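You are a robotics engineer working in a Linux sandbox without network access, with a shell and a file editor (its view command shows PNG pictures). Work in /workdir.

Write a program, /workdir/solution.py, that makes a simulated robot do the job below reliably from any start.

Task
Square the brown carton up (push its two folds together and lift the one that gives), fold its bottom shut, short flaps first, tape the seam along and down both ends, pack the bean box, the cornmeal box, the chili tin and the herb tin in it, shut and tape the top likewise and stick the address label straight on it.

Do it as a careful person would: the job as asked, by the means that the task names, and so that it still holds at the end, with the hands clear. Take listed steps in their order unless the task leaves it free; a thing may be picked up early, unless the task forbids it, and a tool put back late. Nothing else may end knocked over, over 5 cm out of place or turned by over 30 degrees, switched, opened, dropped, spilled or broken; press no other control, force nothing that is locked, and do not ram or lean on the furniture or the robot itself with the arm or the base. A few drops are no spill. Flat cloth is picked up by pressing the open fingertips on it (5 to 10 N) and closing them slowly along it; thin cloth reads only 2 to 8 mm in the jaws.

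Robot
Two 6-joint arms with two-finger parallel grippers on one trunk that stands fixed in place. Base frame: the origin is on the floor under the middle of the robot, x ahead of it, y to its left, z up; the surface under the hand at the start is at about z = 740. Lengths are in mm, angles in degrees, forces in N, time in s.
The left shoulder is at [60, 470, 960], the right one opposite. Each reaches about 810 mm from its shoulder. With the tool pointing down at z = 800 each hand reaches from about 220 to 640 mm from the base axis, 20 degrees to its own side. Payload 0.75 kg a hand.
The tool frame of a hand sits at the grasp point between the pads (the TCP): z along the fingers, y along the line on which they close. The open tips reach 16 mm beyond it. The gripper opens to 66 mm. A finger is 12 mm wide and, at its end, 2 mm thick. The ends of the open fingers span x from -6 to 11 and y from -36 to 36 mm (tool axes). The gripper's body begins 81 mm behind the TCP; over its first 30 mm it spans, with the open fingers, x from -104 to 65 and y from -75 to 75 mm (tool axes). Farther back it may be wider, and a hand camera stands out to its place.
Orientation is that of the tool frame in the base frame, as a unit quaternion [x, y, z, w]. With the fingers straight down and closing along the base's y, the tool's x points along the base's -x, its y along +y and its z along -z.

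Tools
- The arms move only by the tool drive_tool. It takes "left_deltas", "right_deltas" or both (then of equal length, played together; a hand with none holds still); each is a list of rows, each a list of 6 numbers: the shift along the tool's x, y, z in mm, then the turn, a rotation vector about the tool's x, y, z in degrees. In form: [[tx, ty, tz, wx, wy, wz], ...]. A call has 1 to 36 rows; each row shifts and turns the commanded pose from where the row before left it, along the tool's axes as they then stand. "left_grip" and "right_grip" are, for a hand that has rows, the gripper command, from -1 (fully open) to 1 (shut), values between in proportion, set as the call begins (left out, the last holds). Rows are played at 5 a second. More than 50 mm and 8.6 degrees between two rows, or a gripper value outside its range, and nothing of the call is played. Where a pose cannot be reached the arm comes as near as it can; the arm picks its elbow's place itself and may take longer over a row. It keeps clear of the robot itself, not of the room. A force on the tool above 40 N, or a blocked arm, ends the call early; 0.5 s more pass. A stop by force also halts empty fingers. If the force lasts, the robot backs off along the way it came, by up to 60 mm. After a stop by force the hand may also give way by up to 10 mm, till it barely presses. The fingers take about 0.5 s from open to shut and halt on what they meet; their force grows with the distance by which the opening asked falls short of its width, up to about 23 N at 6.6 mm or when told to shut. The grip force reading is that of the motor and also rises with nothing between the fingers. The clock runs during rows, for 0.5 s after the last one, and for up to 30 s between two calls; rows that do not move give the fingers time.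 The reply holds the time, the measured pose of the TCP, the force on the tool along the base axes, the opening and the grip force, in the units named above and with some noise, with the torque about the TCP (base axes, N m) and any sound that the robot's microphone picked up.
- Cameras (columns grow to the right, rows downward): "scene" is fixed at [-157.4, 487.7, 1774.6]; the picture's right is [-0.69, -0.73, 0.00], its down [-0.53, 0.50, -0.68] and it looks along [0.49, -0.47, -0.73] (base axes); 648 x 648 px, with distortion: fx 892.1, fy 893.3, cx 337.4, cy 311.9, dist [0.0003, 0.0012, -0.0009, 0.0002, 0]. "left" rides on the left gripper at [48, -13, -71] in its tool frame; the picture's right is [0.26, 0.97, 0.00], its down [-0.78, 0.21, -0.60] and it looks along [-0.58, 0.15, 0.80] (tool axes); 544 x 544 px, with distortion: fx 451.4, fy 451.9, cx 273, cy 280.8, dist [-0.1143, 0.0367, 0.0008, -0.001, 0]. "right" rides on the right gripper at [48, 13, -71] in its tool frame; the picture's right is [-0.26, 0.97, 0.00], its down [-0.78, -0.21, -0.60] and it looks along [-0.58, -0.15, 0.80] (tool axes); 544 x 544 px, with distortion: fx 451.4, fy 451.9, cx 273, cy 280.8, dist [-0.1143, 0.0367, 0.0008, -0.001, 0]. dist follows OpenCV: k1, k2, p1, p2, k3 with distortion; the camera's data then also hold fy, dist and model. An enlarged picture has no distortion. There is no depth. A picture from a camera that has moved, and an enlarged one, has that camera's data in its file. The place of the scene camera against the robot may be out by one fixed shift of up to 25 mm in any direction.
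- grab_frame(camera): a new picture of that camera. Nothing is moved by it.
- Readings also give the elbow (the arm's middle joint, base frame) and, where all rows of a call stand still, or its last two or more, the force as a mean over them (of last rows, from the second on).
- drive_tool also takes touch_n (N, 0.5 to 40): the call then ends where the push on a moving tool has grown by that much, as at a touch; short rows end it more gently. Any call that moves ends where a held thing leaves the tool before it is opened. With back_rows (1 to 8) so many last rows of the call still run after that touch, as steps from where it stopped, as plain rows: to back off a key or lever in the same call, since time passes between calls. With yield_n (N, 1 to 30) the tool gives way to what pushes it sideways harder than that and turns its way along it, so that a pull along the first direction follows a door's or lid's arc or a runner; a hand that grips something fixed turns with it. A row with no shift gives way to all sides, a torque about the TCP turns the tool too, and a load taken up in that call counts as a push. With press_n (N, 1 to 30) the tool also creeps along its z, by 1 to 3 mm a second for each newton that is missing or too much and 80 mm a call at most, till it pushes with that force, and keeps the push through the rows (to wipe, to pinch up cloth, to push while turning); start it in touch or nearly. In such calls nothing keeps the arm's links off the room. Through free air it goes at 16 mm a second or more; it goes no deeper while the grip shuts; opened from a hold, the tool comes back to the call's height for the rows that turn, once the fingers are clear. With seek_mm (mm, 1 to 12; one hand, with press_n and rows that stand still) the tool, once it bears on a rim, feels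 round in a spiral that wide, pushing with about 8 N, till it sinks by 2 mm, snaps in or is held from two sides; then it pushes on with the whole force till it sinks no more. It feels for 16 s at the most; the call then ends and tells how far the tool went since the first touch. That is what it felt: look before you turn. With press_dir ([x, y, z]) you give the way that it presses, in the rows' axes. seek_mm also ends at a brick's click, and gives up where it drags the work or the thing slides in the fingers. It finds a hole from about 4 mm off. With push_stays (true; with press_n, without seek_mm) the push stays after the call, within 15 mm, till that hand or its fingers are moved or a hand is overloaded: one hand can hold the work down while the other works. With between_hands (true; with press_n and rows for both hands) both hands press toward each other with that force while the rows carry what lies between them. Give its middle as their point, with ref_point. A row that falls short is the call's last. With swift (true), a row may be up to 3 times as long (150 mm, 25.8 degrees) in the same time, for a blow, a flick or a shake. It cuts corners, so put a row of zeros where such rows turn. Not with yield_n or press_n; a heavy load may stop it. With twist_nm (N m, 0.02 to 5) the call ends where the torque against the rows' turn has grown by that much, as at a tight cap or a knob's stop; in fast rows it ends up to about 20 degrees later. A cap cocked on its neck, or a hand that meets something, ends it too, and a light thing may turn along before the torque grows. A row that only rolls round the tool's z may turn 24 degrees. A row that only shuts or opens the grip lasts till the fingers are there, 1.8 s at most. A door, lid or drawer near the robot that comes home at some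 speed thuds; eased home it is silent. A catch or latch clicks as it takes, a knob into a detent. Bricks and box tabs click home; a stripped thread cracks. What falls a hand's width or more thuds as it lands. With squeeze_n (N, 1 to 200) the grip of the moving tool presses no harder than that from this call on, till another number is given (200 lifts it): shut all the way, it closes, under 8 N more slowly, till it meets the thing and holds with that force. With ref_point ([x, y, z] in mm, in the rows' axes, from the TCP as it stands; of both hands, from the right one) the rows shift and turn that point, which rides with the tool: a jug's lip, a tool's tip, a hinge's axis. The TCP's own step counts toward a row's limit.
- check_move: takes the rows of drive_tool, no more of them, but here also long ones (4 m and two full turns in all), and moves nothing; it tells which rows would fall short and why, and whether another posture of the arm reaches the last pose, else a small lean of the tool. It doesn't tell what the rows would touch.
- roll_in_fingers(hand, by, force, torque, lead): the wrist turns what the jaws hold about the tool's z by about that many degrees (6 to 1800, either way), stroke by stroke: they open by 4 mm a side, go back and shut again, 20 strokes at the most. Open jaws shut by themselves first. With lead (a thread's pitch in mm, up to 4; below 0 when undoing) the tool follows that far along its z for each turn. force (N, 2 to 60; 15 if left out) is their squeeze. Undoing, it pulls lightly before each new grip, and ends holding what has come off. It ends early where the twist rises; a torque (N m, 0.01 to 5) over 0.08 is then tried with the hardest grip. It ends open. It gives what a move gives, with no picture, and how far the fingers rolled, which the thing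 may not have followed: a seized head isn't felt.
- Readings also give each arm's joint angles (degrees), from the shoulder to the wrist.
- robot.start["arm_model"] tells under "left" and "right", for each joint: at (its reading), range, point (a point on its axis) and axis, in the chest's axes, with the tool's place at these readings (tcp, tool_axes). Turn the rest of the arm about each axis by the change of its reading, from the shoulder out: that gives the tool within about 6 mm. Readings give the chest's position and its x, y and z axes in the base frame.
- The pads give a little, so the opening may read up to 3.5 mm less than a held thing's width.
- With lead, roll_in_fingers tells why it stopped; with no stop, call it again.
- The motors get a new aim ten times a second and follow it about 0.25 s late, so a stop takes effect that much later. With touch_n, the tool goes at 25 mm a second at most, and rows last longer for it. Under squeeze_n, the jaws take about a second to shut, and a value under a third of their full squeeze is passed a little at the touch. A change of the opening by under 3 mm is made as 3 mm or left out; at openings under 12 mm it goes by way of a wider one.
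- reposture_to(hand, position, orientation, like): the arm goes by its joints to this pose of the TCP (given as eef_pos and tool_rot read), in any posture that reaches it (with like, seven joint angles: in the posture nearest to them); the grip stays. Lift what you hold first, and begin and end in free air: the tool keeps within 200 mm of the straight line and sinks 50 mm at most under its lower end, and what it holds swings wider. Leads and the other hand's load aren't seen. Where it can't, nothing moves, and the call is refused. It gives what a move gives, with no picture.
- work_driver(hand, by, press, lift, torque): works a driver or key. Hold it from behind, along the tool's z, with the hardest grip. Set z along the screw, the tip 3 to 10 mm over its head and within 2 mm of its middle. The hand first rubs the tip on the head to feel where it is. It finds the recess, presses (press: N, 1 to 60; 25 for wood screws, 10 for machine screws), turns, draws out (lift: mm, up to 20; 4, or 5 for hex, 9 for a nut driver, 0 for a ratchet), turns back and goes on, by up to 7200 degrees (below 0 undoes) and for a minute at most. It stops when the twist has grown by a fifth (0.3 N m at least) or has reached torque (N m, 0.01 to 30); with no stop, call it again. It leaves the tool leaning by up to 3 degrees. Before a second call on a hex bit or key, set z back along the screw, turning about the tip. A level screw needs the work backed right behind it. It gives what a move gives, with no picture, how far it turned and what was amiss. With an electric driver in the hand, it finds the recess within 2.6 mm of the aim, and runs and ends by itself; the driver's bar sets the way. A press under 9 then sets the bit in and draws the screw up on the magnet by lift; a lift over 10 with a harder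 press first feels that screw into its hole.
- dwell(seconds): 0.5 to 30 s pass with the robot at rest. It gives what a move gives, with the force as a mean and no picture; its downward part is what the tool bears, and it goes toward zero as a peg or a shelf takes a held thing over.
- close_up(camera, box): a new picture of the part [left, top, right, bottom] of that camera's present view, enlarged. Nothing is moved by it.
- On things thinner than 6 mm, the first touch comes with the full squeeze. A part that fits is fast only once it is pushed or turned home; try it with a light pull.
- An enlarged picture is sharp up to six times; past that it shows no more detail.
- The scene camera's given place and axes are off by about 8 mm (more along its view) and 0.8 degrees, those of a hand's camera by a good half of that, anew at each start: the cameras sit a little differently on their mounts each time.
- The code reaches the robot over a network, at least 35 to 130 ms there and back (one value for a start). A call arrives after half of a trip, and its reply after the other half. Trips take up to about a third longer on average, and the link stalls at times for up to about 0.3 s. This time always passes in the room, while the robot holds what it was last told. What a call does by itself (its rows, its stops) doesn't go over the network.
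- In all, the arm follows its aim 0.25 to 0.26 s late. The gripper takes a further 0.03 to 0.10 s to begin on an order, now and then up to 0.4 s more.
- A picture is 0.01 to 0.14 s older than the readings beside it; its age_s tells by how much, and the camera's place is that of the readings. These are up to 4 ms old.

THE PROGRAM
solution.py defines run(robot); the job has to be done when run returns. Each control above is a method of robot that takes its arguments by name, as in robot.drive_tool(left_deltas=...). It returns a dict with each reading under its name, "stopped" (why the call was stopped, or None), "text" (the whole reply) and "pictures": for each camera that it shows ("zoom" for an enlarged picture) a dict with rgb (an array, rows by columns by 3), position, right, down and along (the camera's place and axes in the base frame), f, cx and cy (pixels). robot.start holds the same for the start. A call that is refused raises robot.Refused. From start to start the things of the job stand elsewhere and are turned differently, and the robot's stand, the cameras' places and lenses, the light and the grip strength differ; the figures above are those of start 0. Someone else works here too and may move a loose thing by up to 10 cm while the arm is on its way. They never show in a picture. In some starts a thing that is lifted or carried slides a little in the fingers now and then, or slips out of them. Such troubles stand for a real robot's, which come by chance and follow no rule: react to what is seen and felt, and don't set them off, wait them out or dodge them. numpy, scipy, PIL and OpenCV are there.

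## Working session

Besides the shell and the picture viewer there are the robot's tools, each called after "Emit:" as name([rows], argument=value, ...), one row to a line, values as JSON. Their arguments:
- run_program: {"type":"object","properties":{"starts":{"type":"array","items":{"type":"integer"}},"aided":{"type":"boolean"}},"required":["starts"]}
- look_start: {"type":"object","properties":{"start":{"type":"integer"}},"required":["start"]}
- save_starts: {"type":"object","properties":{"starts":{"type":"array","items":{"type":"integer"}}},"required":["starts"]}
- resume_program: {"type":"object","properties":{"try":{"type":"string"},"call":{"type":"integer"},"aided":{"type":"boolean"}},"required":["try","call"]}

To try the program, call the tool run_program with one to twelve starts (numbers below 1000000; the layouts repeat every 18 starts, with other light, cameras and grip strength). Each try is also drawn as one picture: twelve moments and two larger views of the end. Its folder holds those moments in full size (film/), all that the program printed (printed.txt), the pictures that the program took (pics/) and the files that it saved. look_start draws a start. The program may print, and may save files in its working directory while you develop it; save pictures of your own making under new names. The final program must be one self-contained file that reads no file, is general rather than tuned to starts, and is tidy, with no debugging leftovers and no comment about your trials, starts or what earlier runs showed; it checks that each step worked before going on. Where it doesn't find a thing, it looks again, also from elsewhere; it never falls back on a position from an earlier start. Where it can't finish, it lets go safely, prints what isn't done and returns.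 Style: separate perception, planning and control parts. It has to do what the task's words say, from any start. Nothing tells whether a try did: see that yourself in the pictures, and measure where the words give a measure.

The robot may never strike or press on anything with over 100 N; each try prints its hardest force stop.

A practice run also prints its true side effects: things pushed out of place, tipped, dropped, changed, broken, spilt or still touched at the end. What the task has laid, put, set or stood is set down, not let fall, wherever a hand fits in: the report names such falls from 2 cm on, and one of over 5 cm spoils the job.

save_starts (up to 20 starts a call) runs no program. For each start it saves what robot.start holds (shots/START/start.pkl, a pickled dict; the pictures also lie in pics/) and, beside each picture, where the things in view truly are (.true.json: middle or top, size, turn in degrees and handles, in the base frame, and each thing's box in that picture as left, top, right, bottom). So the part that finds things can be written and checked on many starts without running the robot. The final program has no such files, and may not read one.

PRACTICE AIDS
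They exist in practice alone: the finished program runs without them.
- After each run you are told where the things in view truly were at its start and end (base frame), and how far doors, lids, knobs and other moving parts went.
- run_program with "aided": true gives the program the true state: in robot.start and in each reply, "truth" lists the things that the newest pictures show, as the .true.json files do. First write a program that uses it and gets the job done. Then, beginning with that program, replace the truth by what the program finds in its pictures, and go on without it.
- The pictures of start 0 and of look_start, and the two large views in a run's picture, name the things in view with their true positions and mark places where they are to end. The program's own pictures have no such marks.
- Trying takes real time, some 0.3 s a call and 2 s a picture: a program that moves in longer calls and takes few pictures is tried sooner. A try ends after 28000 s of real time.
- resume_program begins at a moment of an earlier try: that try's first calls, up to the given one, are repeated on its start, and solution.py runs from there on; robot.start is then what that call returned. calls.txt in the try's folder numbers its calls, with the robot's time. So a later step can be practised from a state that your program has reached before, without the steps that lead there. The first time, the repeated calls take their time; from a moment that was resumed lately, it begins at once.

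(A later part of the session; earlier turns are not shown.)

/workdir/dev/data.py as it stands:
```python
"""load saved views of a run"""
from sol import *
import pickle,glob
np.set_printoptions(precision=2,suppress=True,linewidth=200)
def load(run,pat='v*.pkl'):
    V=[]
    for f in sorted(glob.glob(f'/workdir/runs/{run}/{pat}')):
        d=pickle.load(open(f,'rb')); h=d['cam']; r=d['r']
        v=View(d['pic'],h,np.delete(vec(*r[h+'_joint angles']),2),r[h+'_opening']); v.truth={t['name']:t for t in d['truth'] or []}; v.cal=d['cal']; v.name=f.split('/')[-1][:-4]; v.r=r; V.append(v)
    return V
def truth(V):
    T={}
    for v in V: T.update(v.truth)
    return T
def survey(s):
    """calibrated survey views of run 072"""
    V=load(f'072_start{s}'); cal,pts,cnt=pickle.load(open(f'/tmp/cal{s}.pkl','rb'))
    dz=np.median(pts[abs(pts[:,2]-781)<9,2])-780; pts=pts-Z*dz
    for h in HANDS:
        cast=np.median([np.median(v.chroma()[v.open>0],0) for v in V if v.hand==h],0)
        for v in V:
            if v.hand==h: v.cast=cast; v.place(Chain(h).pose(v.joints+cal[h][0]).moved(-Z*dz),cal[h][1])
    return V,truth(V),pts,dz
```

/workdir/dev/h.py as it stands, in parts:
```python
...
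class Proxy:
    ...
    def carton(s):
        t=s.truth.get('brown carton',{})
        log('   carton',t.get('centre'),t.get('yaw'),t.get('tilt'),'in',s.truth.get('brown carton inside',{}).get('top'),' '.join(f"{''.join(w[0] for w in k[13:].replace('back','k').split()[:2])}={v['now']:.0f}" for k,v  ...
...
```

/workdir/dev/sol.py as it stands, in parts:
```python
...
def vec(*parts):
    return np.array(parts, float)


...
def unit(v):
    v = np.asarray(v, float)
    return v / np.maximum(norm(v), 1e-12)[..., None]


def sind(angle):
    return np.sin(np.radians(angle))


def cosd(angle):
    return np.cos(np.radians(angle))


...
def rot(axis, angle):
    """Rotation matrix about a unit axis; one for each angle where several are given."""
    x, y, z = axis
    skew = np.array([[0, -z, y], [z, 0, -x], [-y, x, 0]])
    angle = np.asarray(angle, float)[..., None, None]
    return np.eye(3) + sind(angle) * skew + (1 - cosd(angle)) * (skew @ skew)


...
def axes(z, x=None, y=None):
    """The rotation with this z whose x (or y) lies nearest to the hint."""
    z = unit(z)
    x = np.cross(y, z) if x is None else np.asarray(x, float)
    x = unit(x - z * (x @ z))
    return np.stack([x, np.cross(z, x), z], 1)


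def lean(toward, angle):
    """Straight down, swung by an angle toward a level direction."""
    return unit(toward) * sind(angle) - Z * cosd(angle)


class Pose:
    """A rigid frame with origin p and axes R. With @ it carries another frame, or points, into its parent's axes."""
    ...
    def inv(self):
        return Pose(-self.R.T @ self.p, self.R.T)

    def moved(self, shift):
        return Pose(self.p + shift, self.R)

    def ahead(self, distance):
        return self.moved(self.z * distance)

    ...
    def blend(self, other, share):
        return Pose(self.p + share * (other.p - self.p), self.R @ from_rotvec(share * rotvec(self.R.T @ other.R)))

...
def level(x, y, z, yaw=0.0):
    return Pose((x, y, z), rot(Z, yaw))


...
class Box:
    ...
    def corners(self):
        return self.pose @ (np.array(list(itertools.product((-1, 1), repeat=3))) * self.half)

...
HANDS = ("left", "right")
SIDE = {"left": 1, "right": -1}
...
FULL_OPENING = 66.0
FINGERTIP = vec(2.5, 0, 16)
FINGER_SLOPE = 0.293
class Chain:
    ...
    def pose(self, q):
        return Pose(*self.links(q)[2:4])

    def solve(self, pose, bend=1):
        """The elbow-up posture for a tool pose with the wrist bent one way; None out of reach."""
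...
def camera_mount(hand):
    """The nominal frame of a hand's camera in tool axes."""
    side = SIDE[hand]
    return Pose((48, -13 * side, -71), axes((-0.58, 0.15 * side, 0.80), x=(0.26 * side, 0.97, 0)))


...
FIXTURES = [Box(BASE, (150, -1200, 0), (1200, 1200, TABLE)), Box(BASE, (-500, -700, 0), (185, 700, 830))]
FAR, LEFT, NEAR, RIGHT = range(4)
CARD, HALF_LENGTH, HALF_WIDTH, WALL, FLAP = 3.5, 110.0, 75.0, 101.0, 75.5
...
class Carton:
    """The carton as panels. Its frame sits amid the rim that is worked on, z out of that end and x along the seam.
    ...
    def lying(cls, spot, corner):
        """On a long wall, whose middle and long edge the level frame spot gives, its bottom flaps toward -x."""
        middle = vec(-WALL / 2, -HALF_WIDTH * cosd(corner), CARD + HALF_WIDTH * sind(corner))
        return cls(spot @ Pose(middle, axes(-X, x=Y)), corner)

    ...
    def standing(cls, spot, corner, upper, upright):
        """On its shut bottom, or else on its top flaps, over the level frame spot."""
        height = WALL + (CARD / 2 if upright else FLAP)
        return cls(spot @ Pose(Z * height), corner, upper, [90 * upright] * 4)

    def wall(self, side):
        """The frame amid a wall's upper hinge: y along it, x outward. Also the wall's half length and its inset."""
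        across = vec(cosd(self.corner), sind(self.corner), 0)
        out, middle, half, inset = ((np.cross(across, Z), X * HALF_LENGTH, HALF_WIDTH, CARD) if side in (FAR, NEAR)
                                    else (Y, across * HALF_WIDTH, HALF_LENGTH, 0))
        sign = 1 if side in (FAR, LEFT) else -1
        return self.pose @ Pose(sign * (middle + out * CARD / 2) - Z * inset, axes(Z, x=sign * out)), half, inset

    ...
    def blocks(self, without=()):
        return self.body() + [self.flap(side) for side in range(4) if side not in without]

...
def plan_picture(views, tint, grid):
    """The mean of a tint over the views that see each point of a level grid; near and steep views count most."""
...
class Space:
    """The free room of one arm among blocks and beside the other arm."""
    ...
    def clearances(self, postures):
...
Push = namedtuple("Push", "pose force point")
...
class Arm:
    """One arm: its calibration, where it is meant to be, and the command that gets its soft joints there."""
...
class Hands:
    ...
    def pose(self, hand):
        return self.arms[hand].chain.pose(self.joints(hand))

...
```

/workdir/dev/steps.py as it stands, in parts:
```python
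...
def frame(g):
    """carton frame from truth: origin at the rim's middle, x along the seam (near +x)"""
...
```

```bash
cd /workdir
cat > parts/55_moves.py <<'E'
# ======================================================================================================================
# Planning: tool poses for each kind of move
# ======================================================================================================================

def tip_at(point, R, offset=(0, 0, 0)):
    """The tool pose that puts the shut fingers' tip, or a point at an offset from it, on a point."""
    return Pose(point - R @ (FINGERTIP + offset), R)


def pressing(pose, force):
    return Push(pose, np.asarray(force, float), pose @ FINGERTIP)


def gazes(hand, target, azimuth, tilt, distance):
    """Tool poses that show a target to the hand's camera from about one direction, each with its cost."""
    for swing, nod, farther, roll in itertools.product((0, -25, 25), (0, -12, 12, 24), (0, -60, 60), range(0, 360, 30)):
        along = lean(rot(Z, azimuth + swing) @ X, tilt + nod)
        camera = Pose(target - along * (distance + farther), axes(along, x=rot(Z, roll) @ X) @ rot(X, -8))
        yield abs(swing) + 2 * abs(nod) + abs(farther) / 2, camera @ camera_mount(hand).inv()


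def fold_stop(spot, corner):
    """The shut left hand with its tip on the table against the left fold; it leans out as the wall rises."""
    R = spot.R @ axes(lean(-Y, np.interp(corner, (40, 85), (27, 42))), x=-X)
    return tip_at(spot @ vec(0, HALF_LENGTH + 2, 1), R)


def right_fold(spot, corner):
    return spot @ vec(0, -HALF_LENGTH - 2 * HALF_WIDTH * cosd(corner), CARD + 2 * HALF_WIDTH * sind(corner))


def fold_hook(spot, corner):
    """The open right hand with its outer finger behind the right fold."""
    hang = np.interp(corner, (12, 45), (0, 6))
    return tip_at(right_fold(spot, corner) - Z * hang, spot.R @ axes(lean(Y, 15), x=-X), (0, -FULL_OPENING / 2, 0))


def top_drag(spot, corner):
    """The open right hand with its inner fingertip on the lying tube's upper wall."""
    R = spot.R @ axes(lean(Y, -4), x=-X)
    return tip_at(right_fold(spot, corner) + spot.R @ vec(0, 63, CARD), R, (0, FULL_OPENING / 2 + 1, 0))


def flap_pinch(tube, side, angle, roll):
    """The hand on a short flap of the lying tube, in the carton's frame; it comes in at an angle from the vertical."""
    R = axes(-Z * sind(angle) + Y * cosd(angle), y=roll * X)
    return tip_at(tube.pose.inv() @ (tube.hinge(side) @ vec(0, 0, FLAP - 18)), R)


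def finger_back(point, toward, angle, overhang, roll):
    """The shut hand, leaning toward a level direction, with its lower finger's back on a point short of the tip."""
    R = axes(lean(toward, angle), x=roll * np.cross(toward, Z))
    under = -unit(toward) * cosd(angle) - Z * sind(angle)
    return tip_at(point - under * (FINGER_SLOPE * overhang + 2), R, (0, 0, -overhang))


def flap_pull(carton, side, angle, sense, roll, depth, slant=46):
    """The hand that draws a flap toward itself, inward (sense 1) or outward (-1): over its edge, then on its face."""
    hinge = carton.hinge(side)
    flap = hinge @ Pose(R=rot(Y, -sense * angle))
    if angle <= 62:
        return finger_back(flap @ vec(2 * sense, 0, FLAP) - Z * depth, sense * hinge.x, slant, 25, roll)
    return finger_back(flap @ vec(sense, 0, FLAP - 25) - Z * depth, sense * hinge.x,
                       np.interp(angle, (62, 90, 120), (slant, 30, 5)), 0, roll)


def flap_push(carton, side, angle, along, roll, depth):
    """The hand that pushes a long flap shut from outside, at a place along its edge."""
    edge = carton.hinge(side) @ Pose(R=rot(Y, -angle)) @ vec(2, 0, FLAP) + carton.pose.x * along
    return finger_back(edge - Z * depth, -carton.hinge(side).x, np.interp(angle, (0, 30, 60, 85), (86, 78, 72, 66)),
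                       np.interp(angle, (0, 50, 85), (25, 22, 12)), roll)


def short_flap_hold(carton, height):
    """The open right hand with one fingertip on each short flap."""
    R = carton.pose.R @ axes(lean(X, 22), x=Y)
    return tip_at(carton.pose @ vec(45, -32, height), R, (0, np.sign(R[2, 1]) * (FULL_OPENING / 2 + 1), 0))


def straddle(carton, along, azimuth, angle, height):
    """The open left hand with one fingertip on each long flap."""
    toward = carton.pose.R @ rot(Z, azimuth) @ X
    return tip_at(carton.pose @ vec(along, 0, CARD / 2 + height), axes(lean(toward, angle), x=-toward), (5.5, 0, 0))


def gun_at(carton, along, height, pitch):
    """The gun's frame with its roller on the seam's line and its handle raised by pitch toward the near end."""
    return carton.pose @ Pose((along, 0, height), axes(-Y, x=X * cosd(pitch) - Z * sind(pitch)))


def wall_clamp(frame, hand, gap, roll):
    """The shut hand with its tip on a long wall, near the hinges that face the table; roll turns it about itself."""
    out = SIDE[hand] * Y
    R = frame.R @ axes(-out * cosd(12) - Z * sind(12), x=X * sind(roll) - Z * cosd(roll))
    return tip_at(frame @ (out * (HALF_WIDTH + CARD + gap)), R)


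def label_pinch(frame, along, height):
    """The left hand on the label's free end, closing across its faces; frame lies amid the label."""
    return tip_at(frame @ vec(along, 0, height), frame.R @ rot(Y, 36) @ rot(Z, -15) @ axes(X, y=Z))
E
./build; cat > /tmp/a.py <<'E'
from data import *
A={h:Arm(h) for h in HANDS}
HG=Pose((-187.7,33.3,-12.6),axes((.327,.02,-.945),x=(-.94,.05,-.33)))
def sl(h,P):
    Q=[A[h].chain.solve(p) for p in P]
    if min(map(slack,Q))<-50: return -99
    if min(q[2] for q in Q)<0: return -99
    return int(min(min(map(slack,Q)),30))
def cl(h,P,op,B=FIXTURES):
    try: return int(Space(A[h],B,None,op).clearances([A[h].chain.solve(p) for p in P]).min())
    except Exception: return -99
print('x y yaw | far near hold pushL pushR str1 str2 gunfar guntop gunnear(cl) pullL pullR label | flipL flipR')
for x in (380,410):
  for y in (-60,-110,-160,-200):
    for yaw in (-20,0,15):
      o=[]
      for up in (0,1):
        K=Carton.standing(level(x,y,740,yaw),90,[0]*4,up); an=(0,30,60,90,120,138)
        o+=[max(sl('right',[flap_pull(K,s,a,1,r,0) for a in an]) for r in(1,-1)) for s in(FAR,NEAR)]
        o+=[sl('right',[short_flap_hold(K,z) for z in(0,110)])]
        o+=[max(sl(h,[flap_push(K,s,a,al,r,0) for a in(0,15,30,45,60,88)]) for r in(1,-1)) for h,s,al in(('left',LEFT,-40),('right',RIGHT,0))]
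        o+=[sl('left',[straddle(K,-65,-30,45,z) for z in(0,80)]),sl('left',[straddle(K,20,-60,45,z) for z in(0,80)])]
        o+=[sl('right',[gun_at(K,126,z,90)@HG for z in(-55,20)]),sl('right',[gun_at(K,a,14,t)@HG for a,t in((110,85),(0,65),(-110,35))]),sl('right',[gun_at(K,-126,z,25)@HG for z in(14,-55)]),cl('right',[gun_at(K,-126,-55,25)@HG],22),'|']
      o+=[max(sl(h,[flap_pull(K,s,a,-1,r,0) for a in(0,30,60)]) for r in(1,-1)) for h,s in(('left',LEFT),('right',RIGHT))]
      o+=[sl('left',[label_pinch(K.pose@Pose((0,37,0)),a,z) for a,z in((-17,100),(-43,10),(-80,15))])]
      o+=[sl(h,[wall_clamp(level(x,y,828+z,yaw),h,0,r) for r,z in((90,0),(120,110),(180,110),(240,110),(270,0))]) for h in HANDS]
      print(x,y,yaw,'|',*o)
E
./py /tmp/a.py
```

```text
x y yaw | far near hold pushL pushR str1 str2 gunfar guntop gunnear(cl) pullL pullR label | flipL flipR
380 -60 -20 | 27 22 -1 30 26 15 29 30 -1 30 80 | 22 20 -2 24 30 7 21 30 9 30 6 | 30 16 16 14 30
380 -60 0 | 22 6 19 29 30 30 17 26 20 23 80 | 18 14 13 30 30 29 7 27 12 19 6 | 30 30 30 25 30
380 -60 15 | 18 -7 30 15 30 30 20 -99 14 6 80 | 15 4 30 21 30 25 11 -99 23 4 6 | 14 30 25 28 24
380 -110 -20 | 30 25 0 25 30 21 27 30 3 30 80 | 29 27 -3 18 30 13 21 30 13 30 6 | 23 20 19 10 30
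380 -110 0 | 30 11 21 26 30 30 23 30 17 22 80 | 26 20 14 25 30 25 13 30 9 20 6 | 30 30 26 22 30
380 -110 15 | 29 3 30 9 30 1 27 -99 24 8 80 | 24 13 29 15 30 14 18 18 15 7 6 | 12 30 15 24 25
380 -160 -20 | 30 26 1 17 30 28 -99 30 10 30 80 | 30 30 -4 10 30 19 10 30 17 30 6 | 10 26 21 4 29
380 -160 0 | 30 14 25 23 30 0 4 30 12 13 80 | 30 24 17 18 30 14 15 30 6 13 6 | 27 30 17 18 30
380 -160 15 | 25 8 30 5 30 -99 0 15 19 0 80 | 19 17 24 8 30 -99 14 23 9 0 6 | 11 30 -99 21 26
380 -200 -20 | 30 26 4 5 30 14 -99 30 17 30 80 | 30 30 -3 0 30 17 -99 30 22 30 6 | -99 30 20 -2 29
380 -200 0 | 30 15 29 17 30 -99 -99 30 5 6 80 | 27 26 20 10 30 -99 -99 30 2 5 6 | 19 30 0 14 30
380 -200 15 | 21 10 30 3 28 -99 -99 23 17 -99 -99 | 16 20 21 3 30 -99 -99 26 6 -99 -99 | 13 30 -99 19 26
410 -60 -20 | 20 16 1 28 26 15 30 30 2 30 80 | 17 14 -3 21 30 6 25 30 10 30 6 | 26 19 14 10 30
410 -60 0 | 11 -99 23 30 30 30 20 4 5 14 80 | 12 6 17 28 30 28 10 21 1 11 6 | 30 30 30 23 28
410 -60 15 | 2 -99 30 16 30 30 21 -99 -99 18 80 | 8 -99 30 21 28 24 12 -99 12 15 6 | 17 30 24 28 21
410 -110 -20 | 30 20 3 21 30 21 14 30 7 30 80 | 25 22 -2 15 30 12 17 30 14 30 6 | 17 23 17 5 30
410 -110 0 | 26 6 25 28 30 29 27 21 -1 13 80 | 21 15 19 22 30 24 17 25 -3 10 6 | 30 30 25 19 29
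410 -110 15 | 23 -3 30 11 30 -99 27 -99 9 10 80 | 19 6 30 15 30 12 20 -99 18 10 6 | 15 30 14 25 22
410 -160 -20 | 30 22 5 11 30 28 -99 30 14 30 80 | 30 28 -1 4 30 19 -99 30 19 30 6 | -99 28 19 -1 30
410 -160 0 | 30 10 29 21 30 -99 -99 30 7 12 80 | 28 19 22 14 30 12 10 28 0 9 6 | 23 30 15 15 29
410 -160 15 | 23 3 30 7 30 -99 -99 -99 22 3 80 | 17 13 26 9 30 -99 10 12 13 3 6 | 15 30 -99 21 23
410 -200 -20 | 30 22 8 -99 30 3 -99 30 21 30 80 | 30 30 0 -99 30 14 -99 30 25 30 6 | -99 30 18 -99 30
410 -200 0 | 30 12 30 13 30 -99 -99 30 10 5 80 | 26 21 25 6 30 -99 -99 30 10 5 6 | 14 30 -99 11 29
410 -200 15 | 19 6 30 6 28 -99 -99 -99 20 0 80 | 14 16 22 5 30 -99 -99 19 10 0 6 | 16 30 -99 17 23
```

```bash
cd /workdir && python3 - <<'E'
s=open('parts/55_moves.py').read()
a=s.index('def flap_pinch'); b=s.index('def finger_back')
s=s[:a]+'''def flap_pinch(tube, angle, rise):
    """The right hand on the lying tube's right short flap, in the carton's frame; angle is its lean from upright."""
    R = axes(-Z * sind(angle) + Y * cosd(angle), y=-X)
    return tip_at(tube.pose.inv() @ (tube.hinge(NEAR) @ vec(0, 0, FLAP - 18)) - Y * rise, R)


'''+s[b:]
open('parts/55_moves.py','w').write(s)
E
./build; cat > /tmp/a.py <<'E'
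from data import *
A={h:Arm(h) for h in HANDS}; a=A['right']
def rep(h,P,op,B=FIXTURES):
    Q=[A[h].chain.solve(p) for p in P]
    if min(map(slack,Q))<-50: return '   --  '
    return f"{int(min(min(map(slack,Q)),30)):3d}/{int(Space(A[h],B,None,op).clearances(Q).min()):3d}"
for x in (372,400,422):
  for yaw in (-25,-10,0,10,25):
    T=Carton.lying(level(x,-215,740,yaw),90); o=[]
    for ang,rise in ((35,0),(45,0),(45,15),(55,15),(55,25)):
        g=T.pose@flap_pinch(T,ang,rise); o.append(rep('right',[g,g.ahead(-45)],30,FIXTURES+T.blocks((NEAR,))))
    S=level(x,-215,740,yaw)
    o+=['|',rep('left',[fold_stop(S,88)],0,FIXTURES[1:]),rep('right',[top_drag(S,c) for c in(88,110,135)],66,FIXTURES[1:])]
    for y in(-60,-150,-195): S=level(x,y,740,yaw); o+=['|',rep('left',[fold_stop(S,2),fold_stop(S,2).moved(Z*60)],0,FIXTURES[1:]),rep('right',[fold_hook(S,c) for c in(2,45,88)],66,FIXTURES[1:])]
    print(x,f'{yaw:3d}',*o)
T=Carton.lying(level(400,-215,740,0),90); g=flap_pinch(T,45,10); print((T.pose@g).R.round(2),a.chain.solve(T.pose@g),a.chain.solve(Carton.standing(level(388,-110,740,-8),90,[0]*4,0).pose@g))
E
./py /tmp/a.py
```

```text
372 -25  30/  4  30/ -5  30/  1  30/-17  30/ -7 |    --    30/149 |  17/156   6/ 30 |   1/111   8/ 30 |    --    11/ 30
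372 -10  25/  4  23/ -5  24/  1  24/-17  24/ -7 |   6/125  30/173 |  25/148  17/ 84 |  14/148  19/ 84 |   5/124  21/ 84
372   0  18/  4  15/ -5  16/  1  14/-17  14/ -7 |  12/122  30/166 |  24/122  25/124 |  19/122  27/124 |  12/122  28/124
372  10  13/  4   8/ -5   9/  1   4/-17   4/ -7 |  12/ 94  30/161 |  15/ 98  30/166 |  22/ 98  30/166 |  15/ 98  30/166
372  25   0/  4   2/ -5   2/  1   0/-17   1/ -7 |   0/ 56  30/151 |   5/ 65  30/191 |  16/ 65  30/198 |  17/ 65  30/199
400 -25  30/  4  30/ -5  30/  1  30/-17  30/ -7 |    --    30/174 |  13/144   9/ 56 |    --    10/ 56 |    --    13/ 56
400 -10  27/  4  25/ -5  25/  1  24/-17  24/ -7 |   1/110  30/195 |  22/168  20/111 |  10/137  22/111 |   0/105  24/111
400   0  21/  4  16/ -5  17/  1  14/-17  14/ -7 |   9/134  30/188 |  26/150  28/152 |  16/150  30/152 |   8/131  30/152
400  10  10/  4  10/ -5  11/  1   6/-17   6/ -7 |  14/122  30/183 |  18/126  30/194 |  19/126  30/194 |  12/126  30/194
400  25   0/  4   8/  8   6/  1   5/  0   6/  4 |   2/ 84  30/177 |   8/ 93  28/182 |  19/ 93  30/189 |  15/ 93  30/191
422 -25  30/  4  30/ -5  30/  1  30/-17  30/ -7 |    --    30/194 |   8/132  11/ 78 |    --    12/ 78 |    --    15/ 78
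422 -10  28/  4  26/ -5  27/  1  25/-17  26/ -7 |  -5/ 91  30/209 |  19/161  22/133 |   6/125  24/133 |    --    26/133
422   0  19/  4  18/ -5  19/  1  15/-17  15/ -7 |   6/125  30/207 |  24/172  30/173 |  13/144  30/173 |   4/119  30/173
422  10   8/  4  13/ -5  14/  1   8/-17   8/ -7 |  11/140  30/201 |  21/148  30/199 |  17/148  30/204 |   9/135  30/205
422  25   1/  4  11/ 11   7/  1   9/ 10  10/  6 |   5/106  30/194 |  11/115  24/174 |  20/115  27/182 |  13/115  28/183
[[ 0.71  0.    0.71]
 [ 0.   -1.    0.  ]
 [ 0.71  0.   -0.71]] [ 60.52  -0.22 159.57 -97.07  38.33 -29.66] [ 47.95  -6.49 124.27  48.31  32.01 -69.13]
```

```bash
cd /workdir && sed -i 's/y=-X)\n    return tip_at(tube/XX/; s/R = axes(-Z \* sind(angle) + Y \* cosd(angle), y=-X)/R = axes(-Z * sind(angle) + Y * cosd(angle), y=X)/' parts/55_moves.py && ./build && cat > /tmp/a.py <<'E'
from data import *
A={h:Arm(h) for h in HANDS}; a=A['right']
def rep(h,P,op,B):
    Q=[A[h].chain.solve(p) for p in P]
    if min(map(slack,Q))<-50: return '    --     '
    return f"{int(min(min(map(slack,Q)),30)):3d}/{int(Space(A[h],B,None,op).clearances(Q).min()):3d}/{int(Space(A[h],FIXTURES,None,op).clearances(Q).min()):3d}"
for x in (372,400,422):
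  for yaw in (-20,-10,0,10):
    T=Carton.lying(level(x,-215,740,yaw),90); o=[]
    for ang,rise in ((25,-10),(35,-10),(35,0),(35,10),(45,0),(45,15),(55,15),(55,25)):
        g=T.pose@flap_pinch(T,ang,rise); o.append(rep('right',[g,g.ahead(-35)],30,T.blocks((NEAR,))))
    print(x,f'{yaw:3d}',*o)
for ang in (35,45):
  T=Carton.lying(level(400,-215,740,0),90); g=flap_pinch(T,ang,0); K=Carton.standing(level(388,-110,740,-8),90,[0]*4,0)
  for s in np.linspace(0,1,9):
    M=Pose((0,0,-50)); P=(T.pose@M).blend(K.pose@M,s)@M.inv(); C=Carton(P); low=min(b.corners()[:,2].min() for b in C.blocks()); P=P.moved(Z*(740+30*(0<s<1)-low)); c=np.vstack([b.corners() for b in Carton(P).blocks()])
    print(ang,s,a.chain.solve(P@g).round(),c.min(0).round(),c.max(0).round())
E
./py /tmp/a.py
```

```text
372 -20  30/ -6/ 11  30/  8/  4  30/  4/ 10  30/ -2/ 18  25/ 13/  3  29/  1/ 16  18/ 11/  2  21/  6/ 12
372 -10  25/ -6/ 22  24/  8/ 12  25/  4/ 20  25/ -2/ 29  23/ 13/  5  24/  1/ 20  14/ 11/  2  18/  6/ 12
372   0  17/ -6/ 27  18/  8/ 12  19/  4/ 22  19/ -2/ 32  15/ 13/  5  16/  1/ 20   9/ 11/  2  14/  6/ 12
372  10   7/ -6/ 31  14/  8/ 13  13/  4/ 23  12/ -2/ 33   9/ 13/  5  10/  1/ 20   2/ 11/  2   5/  6/ 12
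400 -20  30/ -6/ 27  30/  8/ 12  30/  4/ 22  30/ -2/ 32  27/ 13/  5  30/  1/ 20  20/ 11/  2  22/  6/ 12
400 -10  23/ -6/ 29  27/  8/ 12  27/  4/ 22  28/ -2/ 32  25/ 13/  5  25/  1/ 20  16/ 11/  2  19/  6/ 12
400   0  15/ -6/ 35  20/  8/ 16  20/  4/ 25  21/ -2/ 35  17/ 13/  7  18/  1/ 21   9/ 11/  3  14/  6/ 12
400  10   6/ -6/ 48  11/  8/ 30  10/  4/ 37   9/ -2/ 44  12/ 13/ 20  12/  1/ 30   2/ 11/ 14   7/  6/ 21
422 -20  30/ -6/ 35  30/  8/ 17  30/  4/ 25  30/ -2/ 35  29/ 13/  7  30/  1/ 21  21/ 11/  3  24/  6/ 12
422 -10  22/ -6/ 39  27/  8/ 21  28/  4/ 29  29/ -2/ 38  26/ 13/ 11  27/  1/ 24  17/ 11/  6  20/  6/ 15
422   0  14/ -6/ 49  18/  8/ 31  18/  4/ 38  19/ -2/ 45  19/ 13/ 21  19/  1/ 31  10/ 11/ 15  15/  6/ 22
422  10   5/ -6/ 65   8/  8/ 48   8/  4/ 53   7/ -2/ 60  12/ 13/ 37  15/  1/ 46   3/ 11/ 26   6/  6/ 36
35 0.0 [ 52.  -3. 155. -82.  27. 127.] [ 274. -328.  740.] [ 526. -102.  897.]
35 0.125 [ 53. -17. 146. -34.  36.  91.] [ 247. -343.  770.] [551. -61. 995.]
35 0.25 [ 54. -19. 138. -16.  43.  88.] [ 227. -349.  770.] [ 568.  -29. 1052.]
35 0.375 [ 53. -19. 131.  -3.  48.  90.] [ 215. -345.  770.] [ 576.   -7. 1094.]
35 0.5 [ 52. -18. 126.   8.  49.  95.] [ 213. -330.  770.] [ 575.    5. 1119.]
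35 0.625 [ 50. -16. 123.  19.  48. 100.] [ 220. -305.  770.] [ 565.    5. 1123.]
35 0.75 [ 49. -14. 123.  31.  43. 103.] [ 235. -268.  770.] [ 547.   -4. 1108.]
35 0.875 [ 47. -12. 124.  46.  37. 101.] [ 258. -224.  770.] [ 521.  -23. 1073.]
35 1.0 [ 46.  -5. 130.  79.  29.  79.] [ 265. -203.  740.] [511. -17. 992.]
45 0.0 [  59.    2.  159. -101.   38.  154.] [ 274. -328.  740.] [ 526. -102.  897.]
45 0.125 [ 62. -15. 150. -55.  40. 117.] [ 247. -343.  770.] [551. -61. 995.]
45 0.25 [ 63. -18. 140. -34.  46. 110.] [ 227. -349.  770.] [ 568.  -29. 1052.]
45 0.375 [ 62. -18. 131. -20.  50. 110.] [ 215. -345.  770.] [ 576.   -7. 1094.]
45 0.5 [ 60. -17. 124.  -9.  52. 113.] [ 213. -330.  770.] [ 575.    5. 1119.]
45 0.625 [ 57. -15. 119.   2.  52. 117.] [ 220. -305.  770.] [ 565.    5. 1123.]
45 0.75 [ 55. -12. 117.  13.  48. 121.] [ 235. -268.  770.] [ 547.   -4. 1108.]
45 0.875 [ 52. -10. 117.  25.  43. 122.] [ 258. -224.  770.] [ 521.  -23. 1073.]
45 1.0 [ 49.  -5. 124.  49.  31. 111.] [ 265. -203.  740.] [511. -17. 992.]
```

```bash
cd /workdir && cat > /tmp/a.py <<'E'
from data import *
I=[]
for s in (11,5,9,12,13,7):
    V,T,pts,dz=survey(s)
    G=np.stack(np.meshgrid(np.arange(750,150,-3.),np.arange(650,-750,-3.),[740],indexing='ij'),-1)[:,:,0]
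    for v in V:
        for c in range(3): v.tints[c]=v.rgb[...,c]/np.median(v.rgb[v.open>0])*110
    im=np.clip(np.stack([plan_picture(V,c,G) for c in range(3)],-1),0,255).astype(np.uint8).copy()
    for x in range(200,750,100): cv2.line(im,(0,(750-x)//3),(8,(750-x)//3),(255,0,255))
    for y in range(-700,700,100): cv2.line(im,((650-y)//3,200),((650-y)//3,185 if y else 160),(255,0,255))
    I.append(cv2.resize(im,None,fx=1.4,fy=1.4))
cv2.imwrite('pics/a.jpg',np.hstack([np.vstack(I[:3]),np.vstack(I[3:])])[:,:,::-1],[1,92])
E
./py /tmp/a.py
```

```text
(no output)
```

View /workdir/pics/a.jpg

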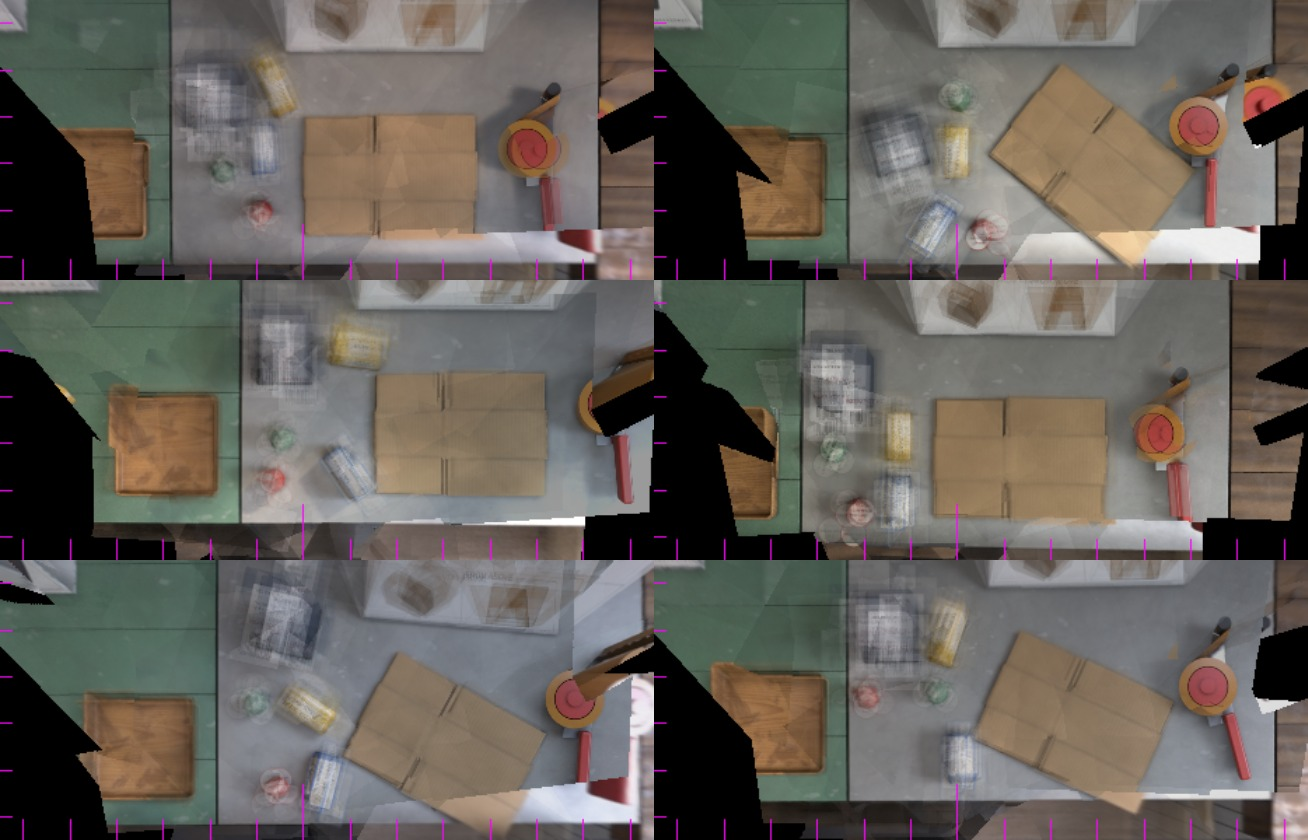

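```bash
cd /workdir; ls; wc -l parts/*.py dev/*.py; cat build; cat py; cat last; cat solution.py
```

```text
build
dev
last
parts
pics
py
runs
shots
solution.py
start0
    17 parts/00_head.py
   135 parts/10_geometry.py
    97 parts/20_arm.py
   123 parts/30_things.py
   176 parts/40_views.py
   119 parts/45_finding.py
    75 parts/50_routes.py
   100 parts/55_moves.py
   188 parts/60_control.py
    21 dev/cal0.py
    44 dev/cal1.py
    27 dev/cal2.py
    35 dev/cal3.py
    23 dev/data.py
    39 dev/design.py
    39 dev/dry.py
   170 dev/dv.py
    21 dev/exp.py
    23 dev/fitk.py
   113 dev/geo.py
    58 dev/h.py
    36 dev/kin.py
    14 dev/lay.py
     9 dev/mont.py
    14 dev/plot.py
    18 dev/sag.py
    16 dev/sag2.py
    71 dev/sfm.py
  1046 dev/sol.py
    49 dev/steps.py
    10 dev/t_cal.py
    13 dev/t_find.py
    41 dev/x0.py
  2980 total
#!/bin/bash
cd /workdir; first=1; for f in parts/*.py; do [ $first = 1 ] || printf '\n\n'; first=0; cat $f; done > dev/sol.py
#!/bin/bash
PYTHONPATH=$PYTHONPATH:/workdir/dev exec python3 "$@"
#!/bin/bash
# last [cols size [files]]: print log of newest run and montage
d=$(ls -dt /workdir/runs/* | head -1); [ -n "$R" ] && d=/workdir/runs/$R; echo $d; cd $d; cut -c1-${W:-200} log.txt | tail -${N:-60}; tail -5 printed.txt | cut -c1-300
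if [ -n "$1" ]; then c=$1; s=$2; shift; shift; /workdir/py -c "import cv2,numpy;cv2.imwrite('/workdir/pics/a.jpg',numpy.zeros((8,8),numpy.uint8))"; /workdir/py /workdir/dev/mont.py $c $s ${@:-v*.jpg} 2>/dev/null; fi
import sys, shutil, traceback
sys.path.insert(0,'/workdir/dev')
def run(robot):
    shutil.copy('/workdir/dev/exp.py','exp_used.txt'); shutil.copy('/workdir/dev/sol.py','sol_used.txt')
    import exp
    try: exp.run(robot)
    except Exception: exp.log(traceback.format_exc()[-900:])
```

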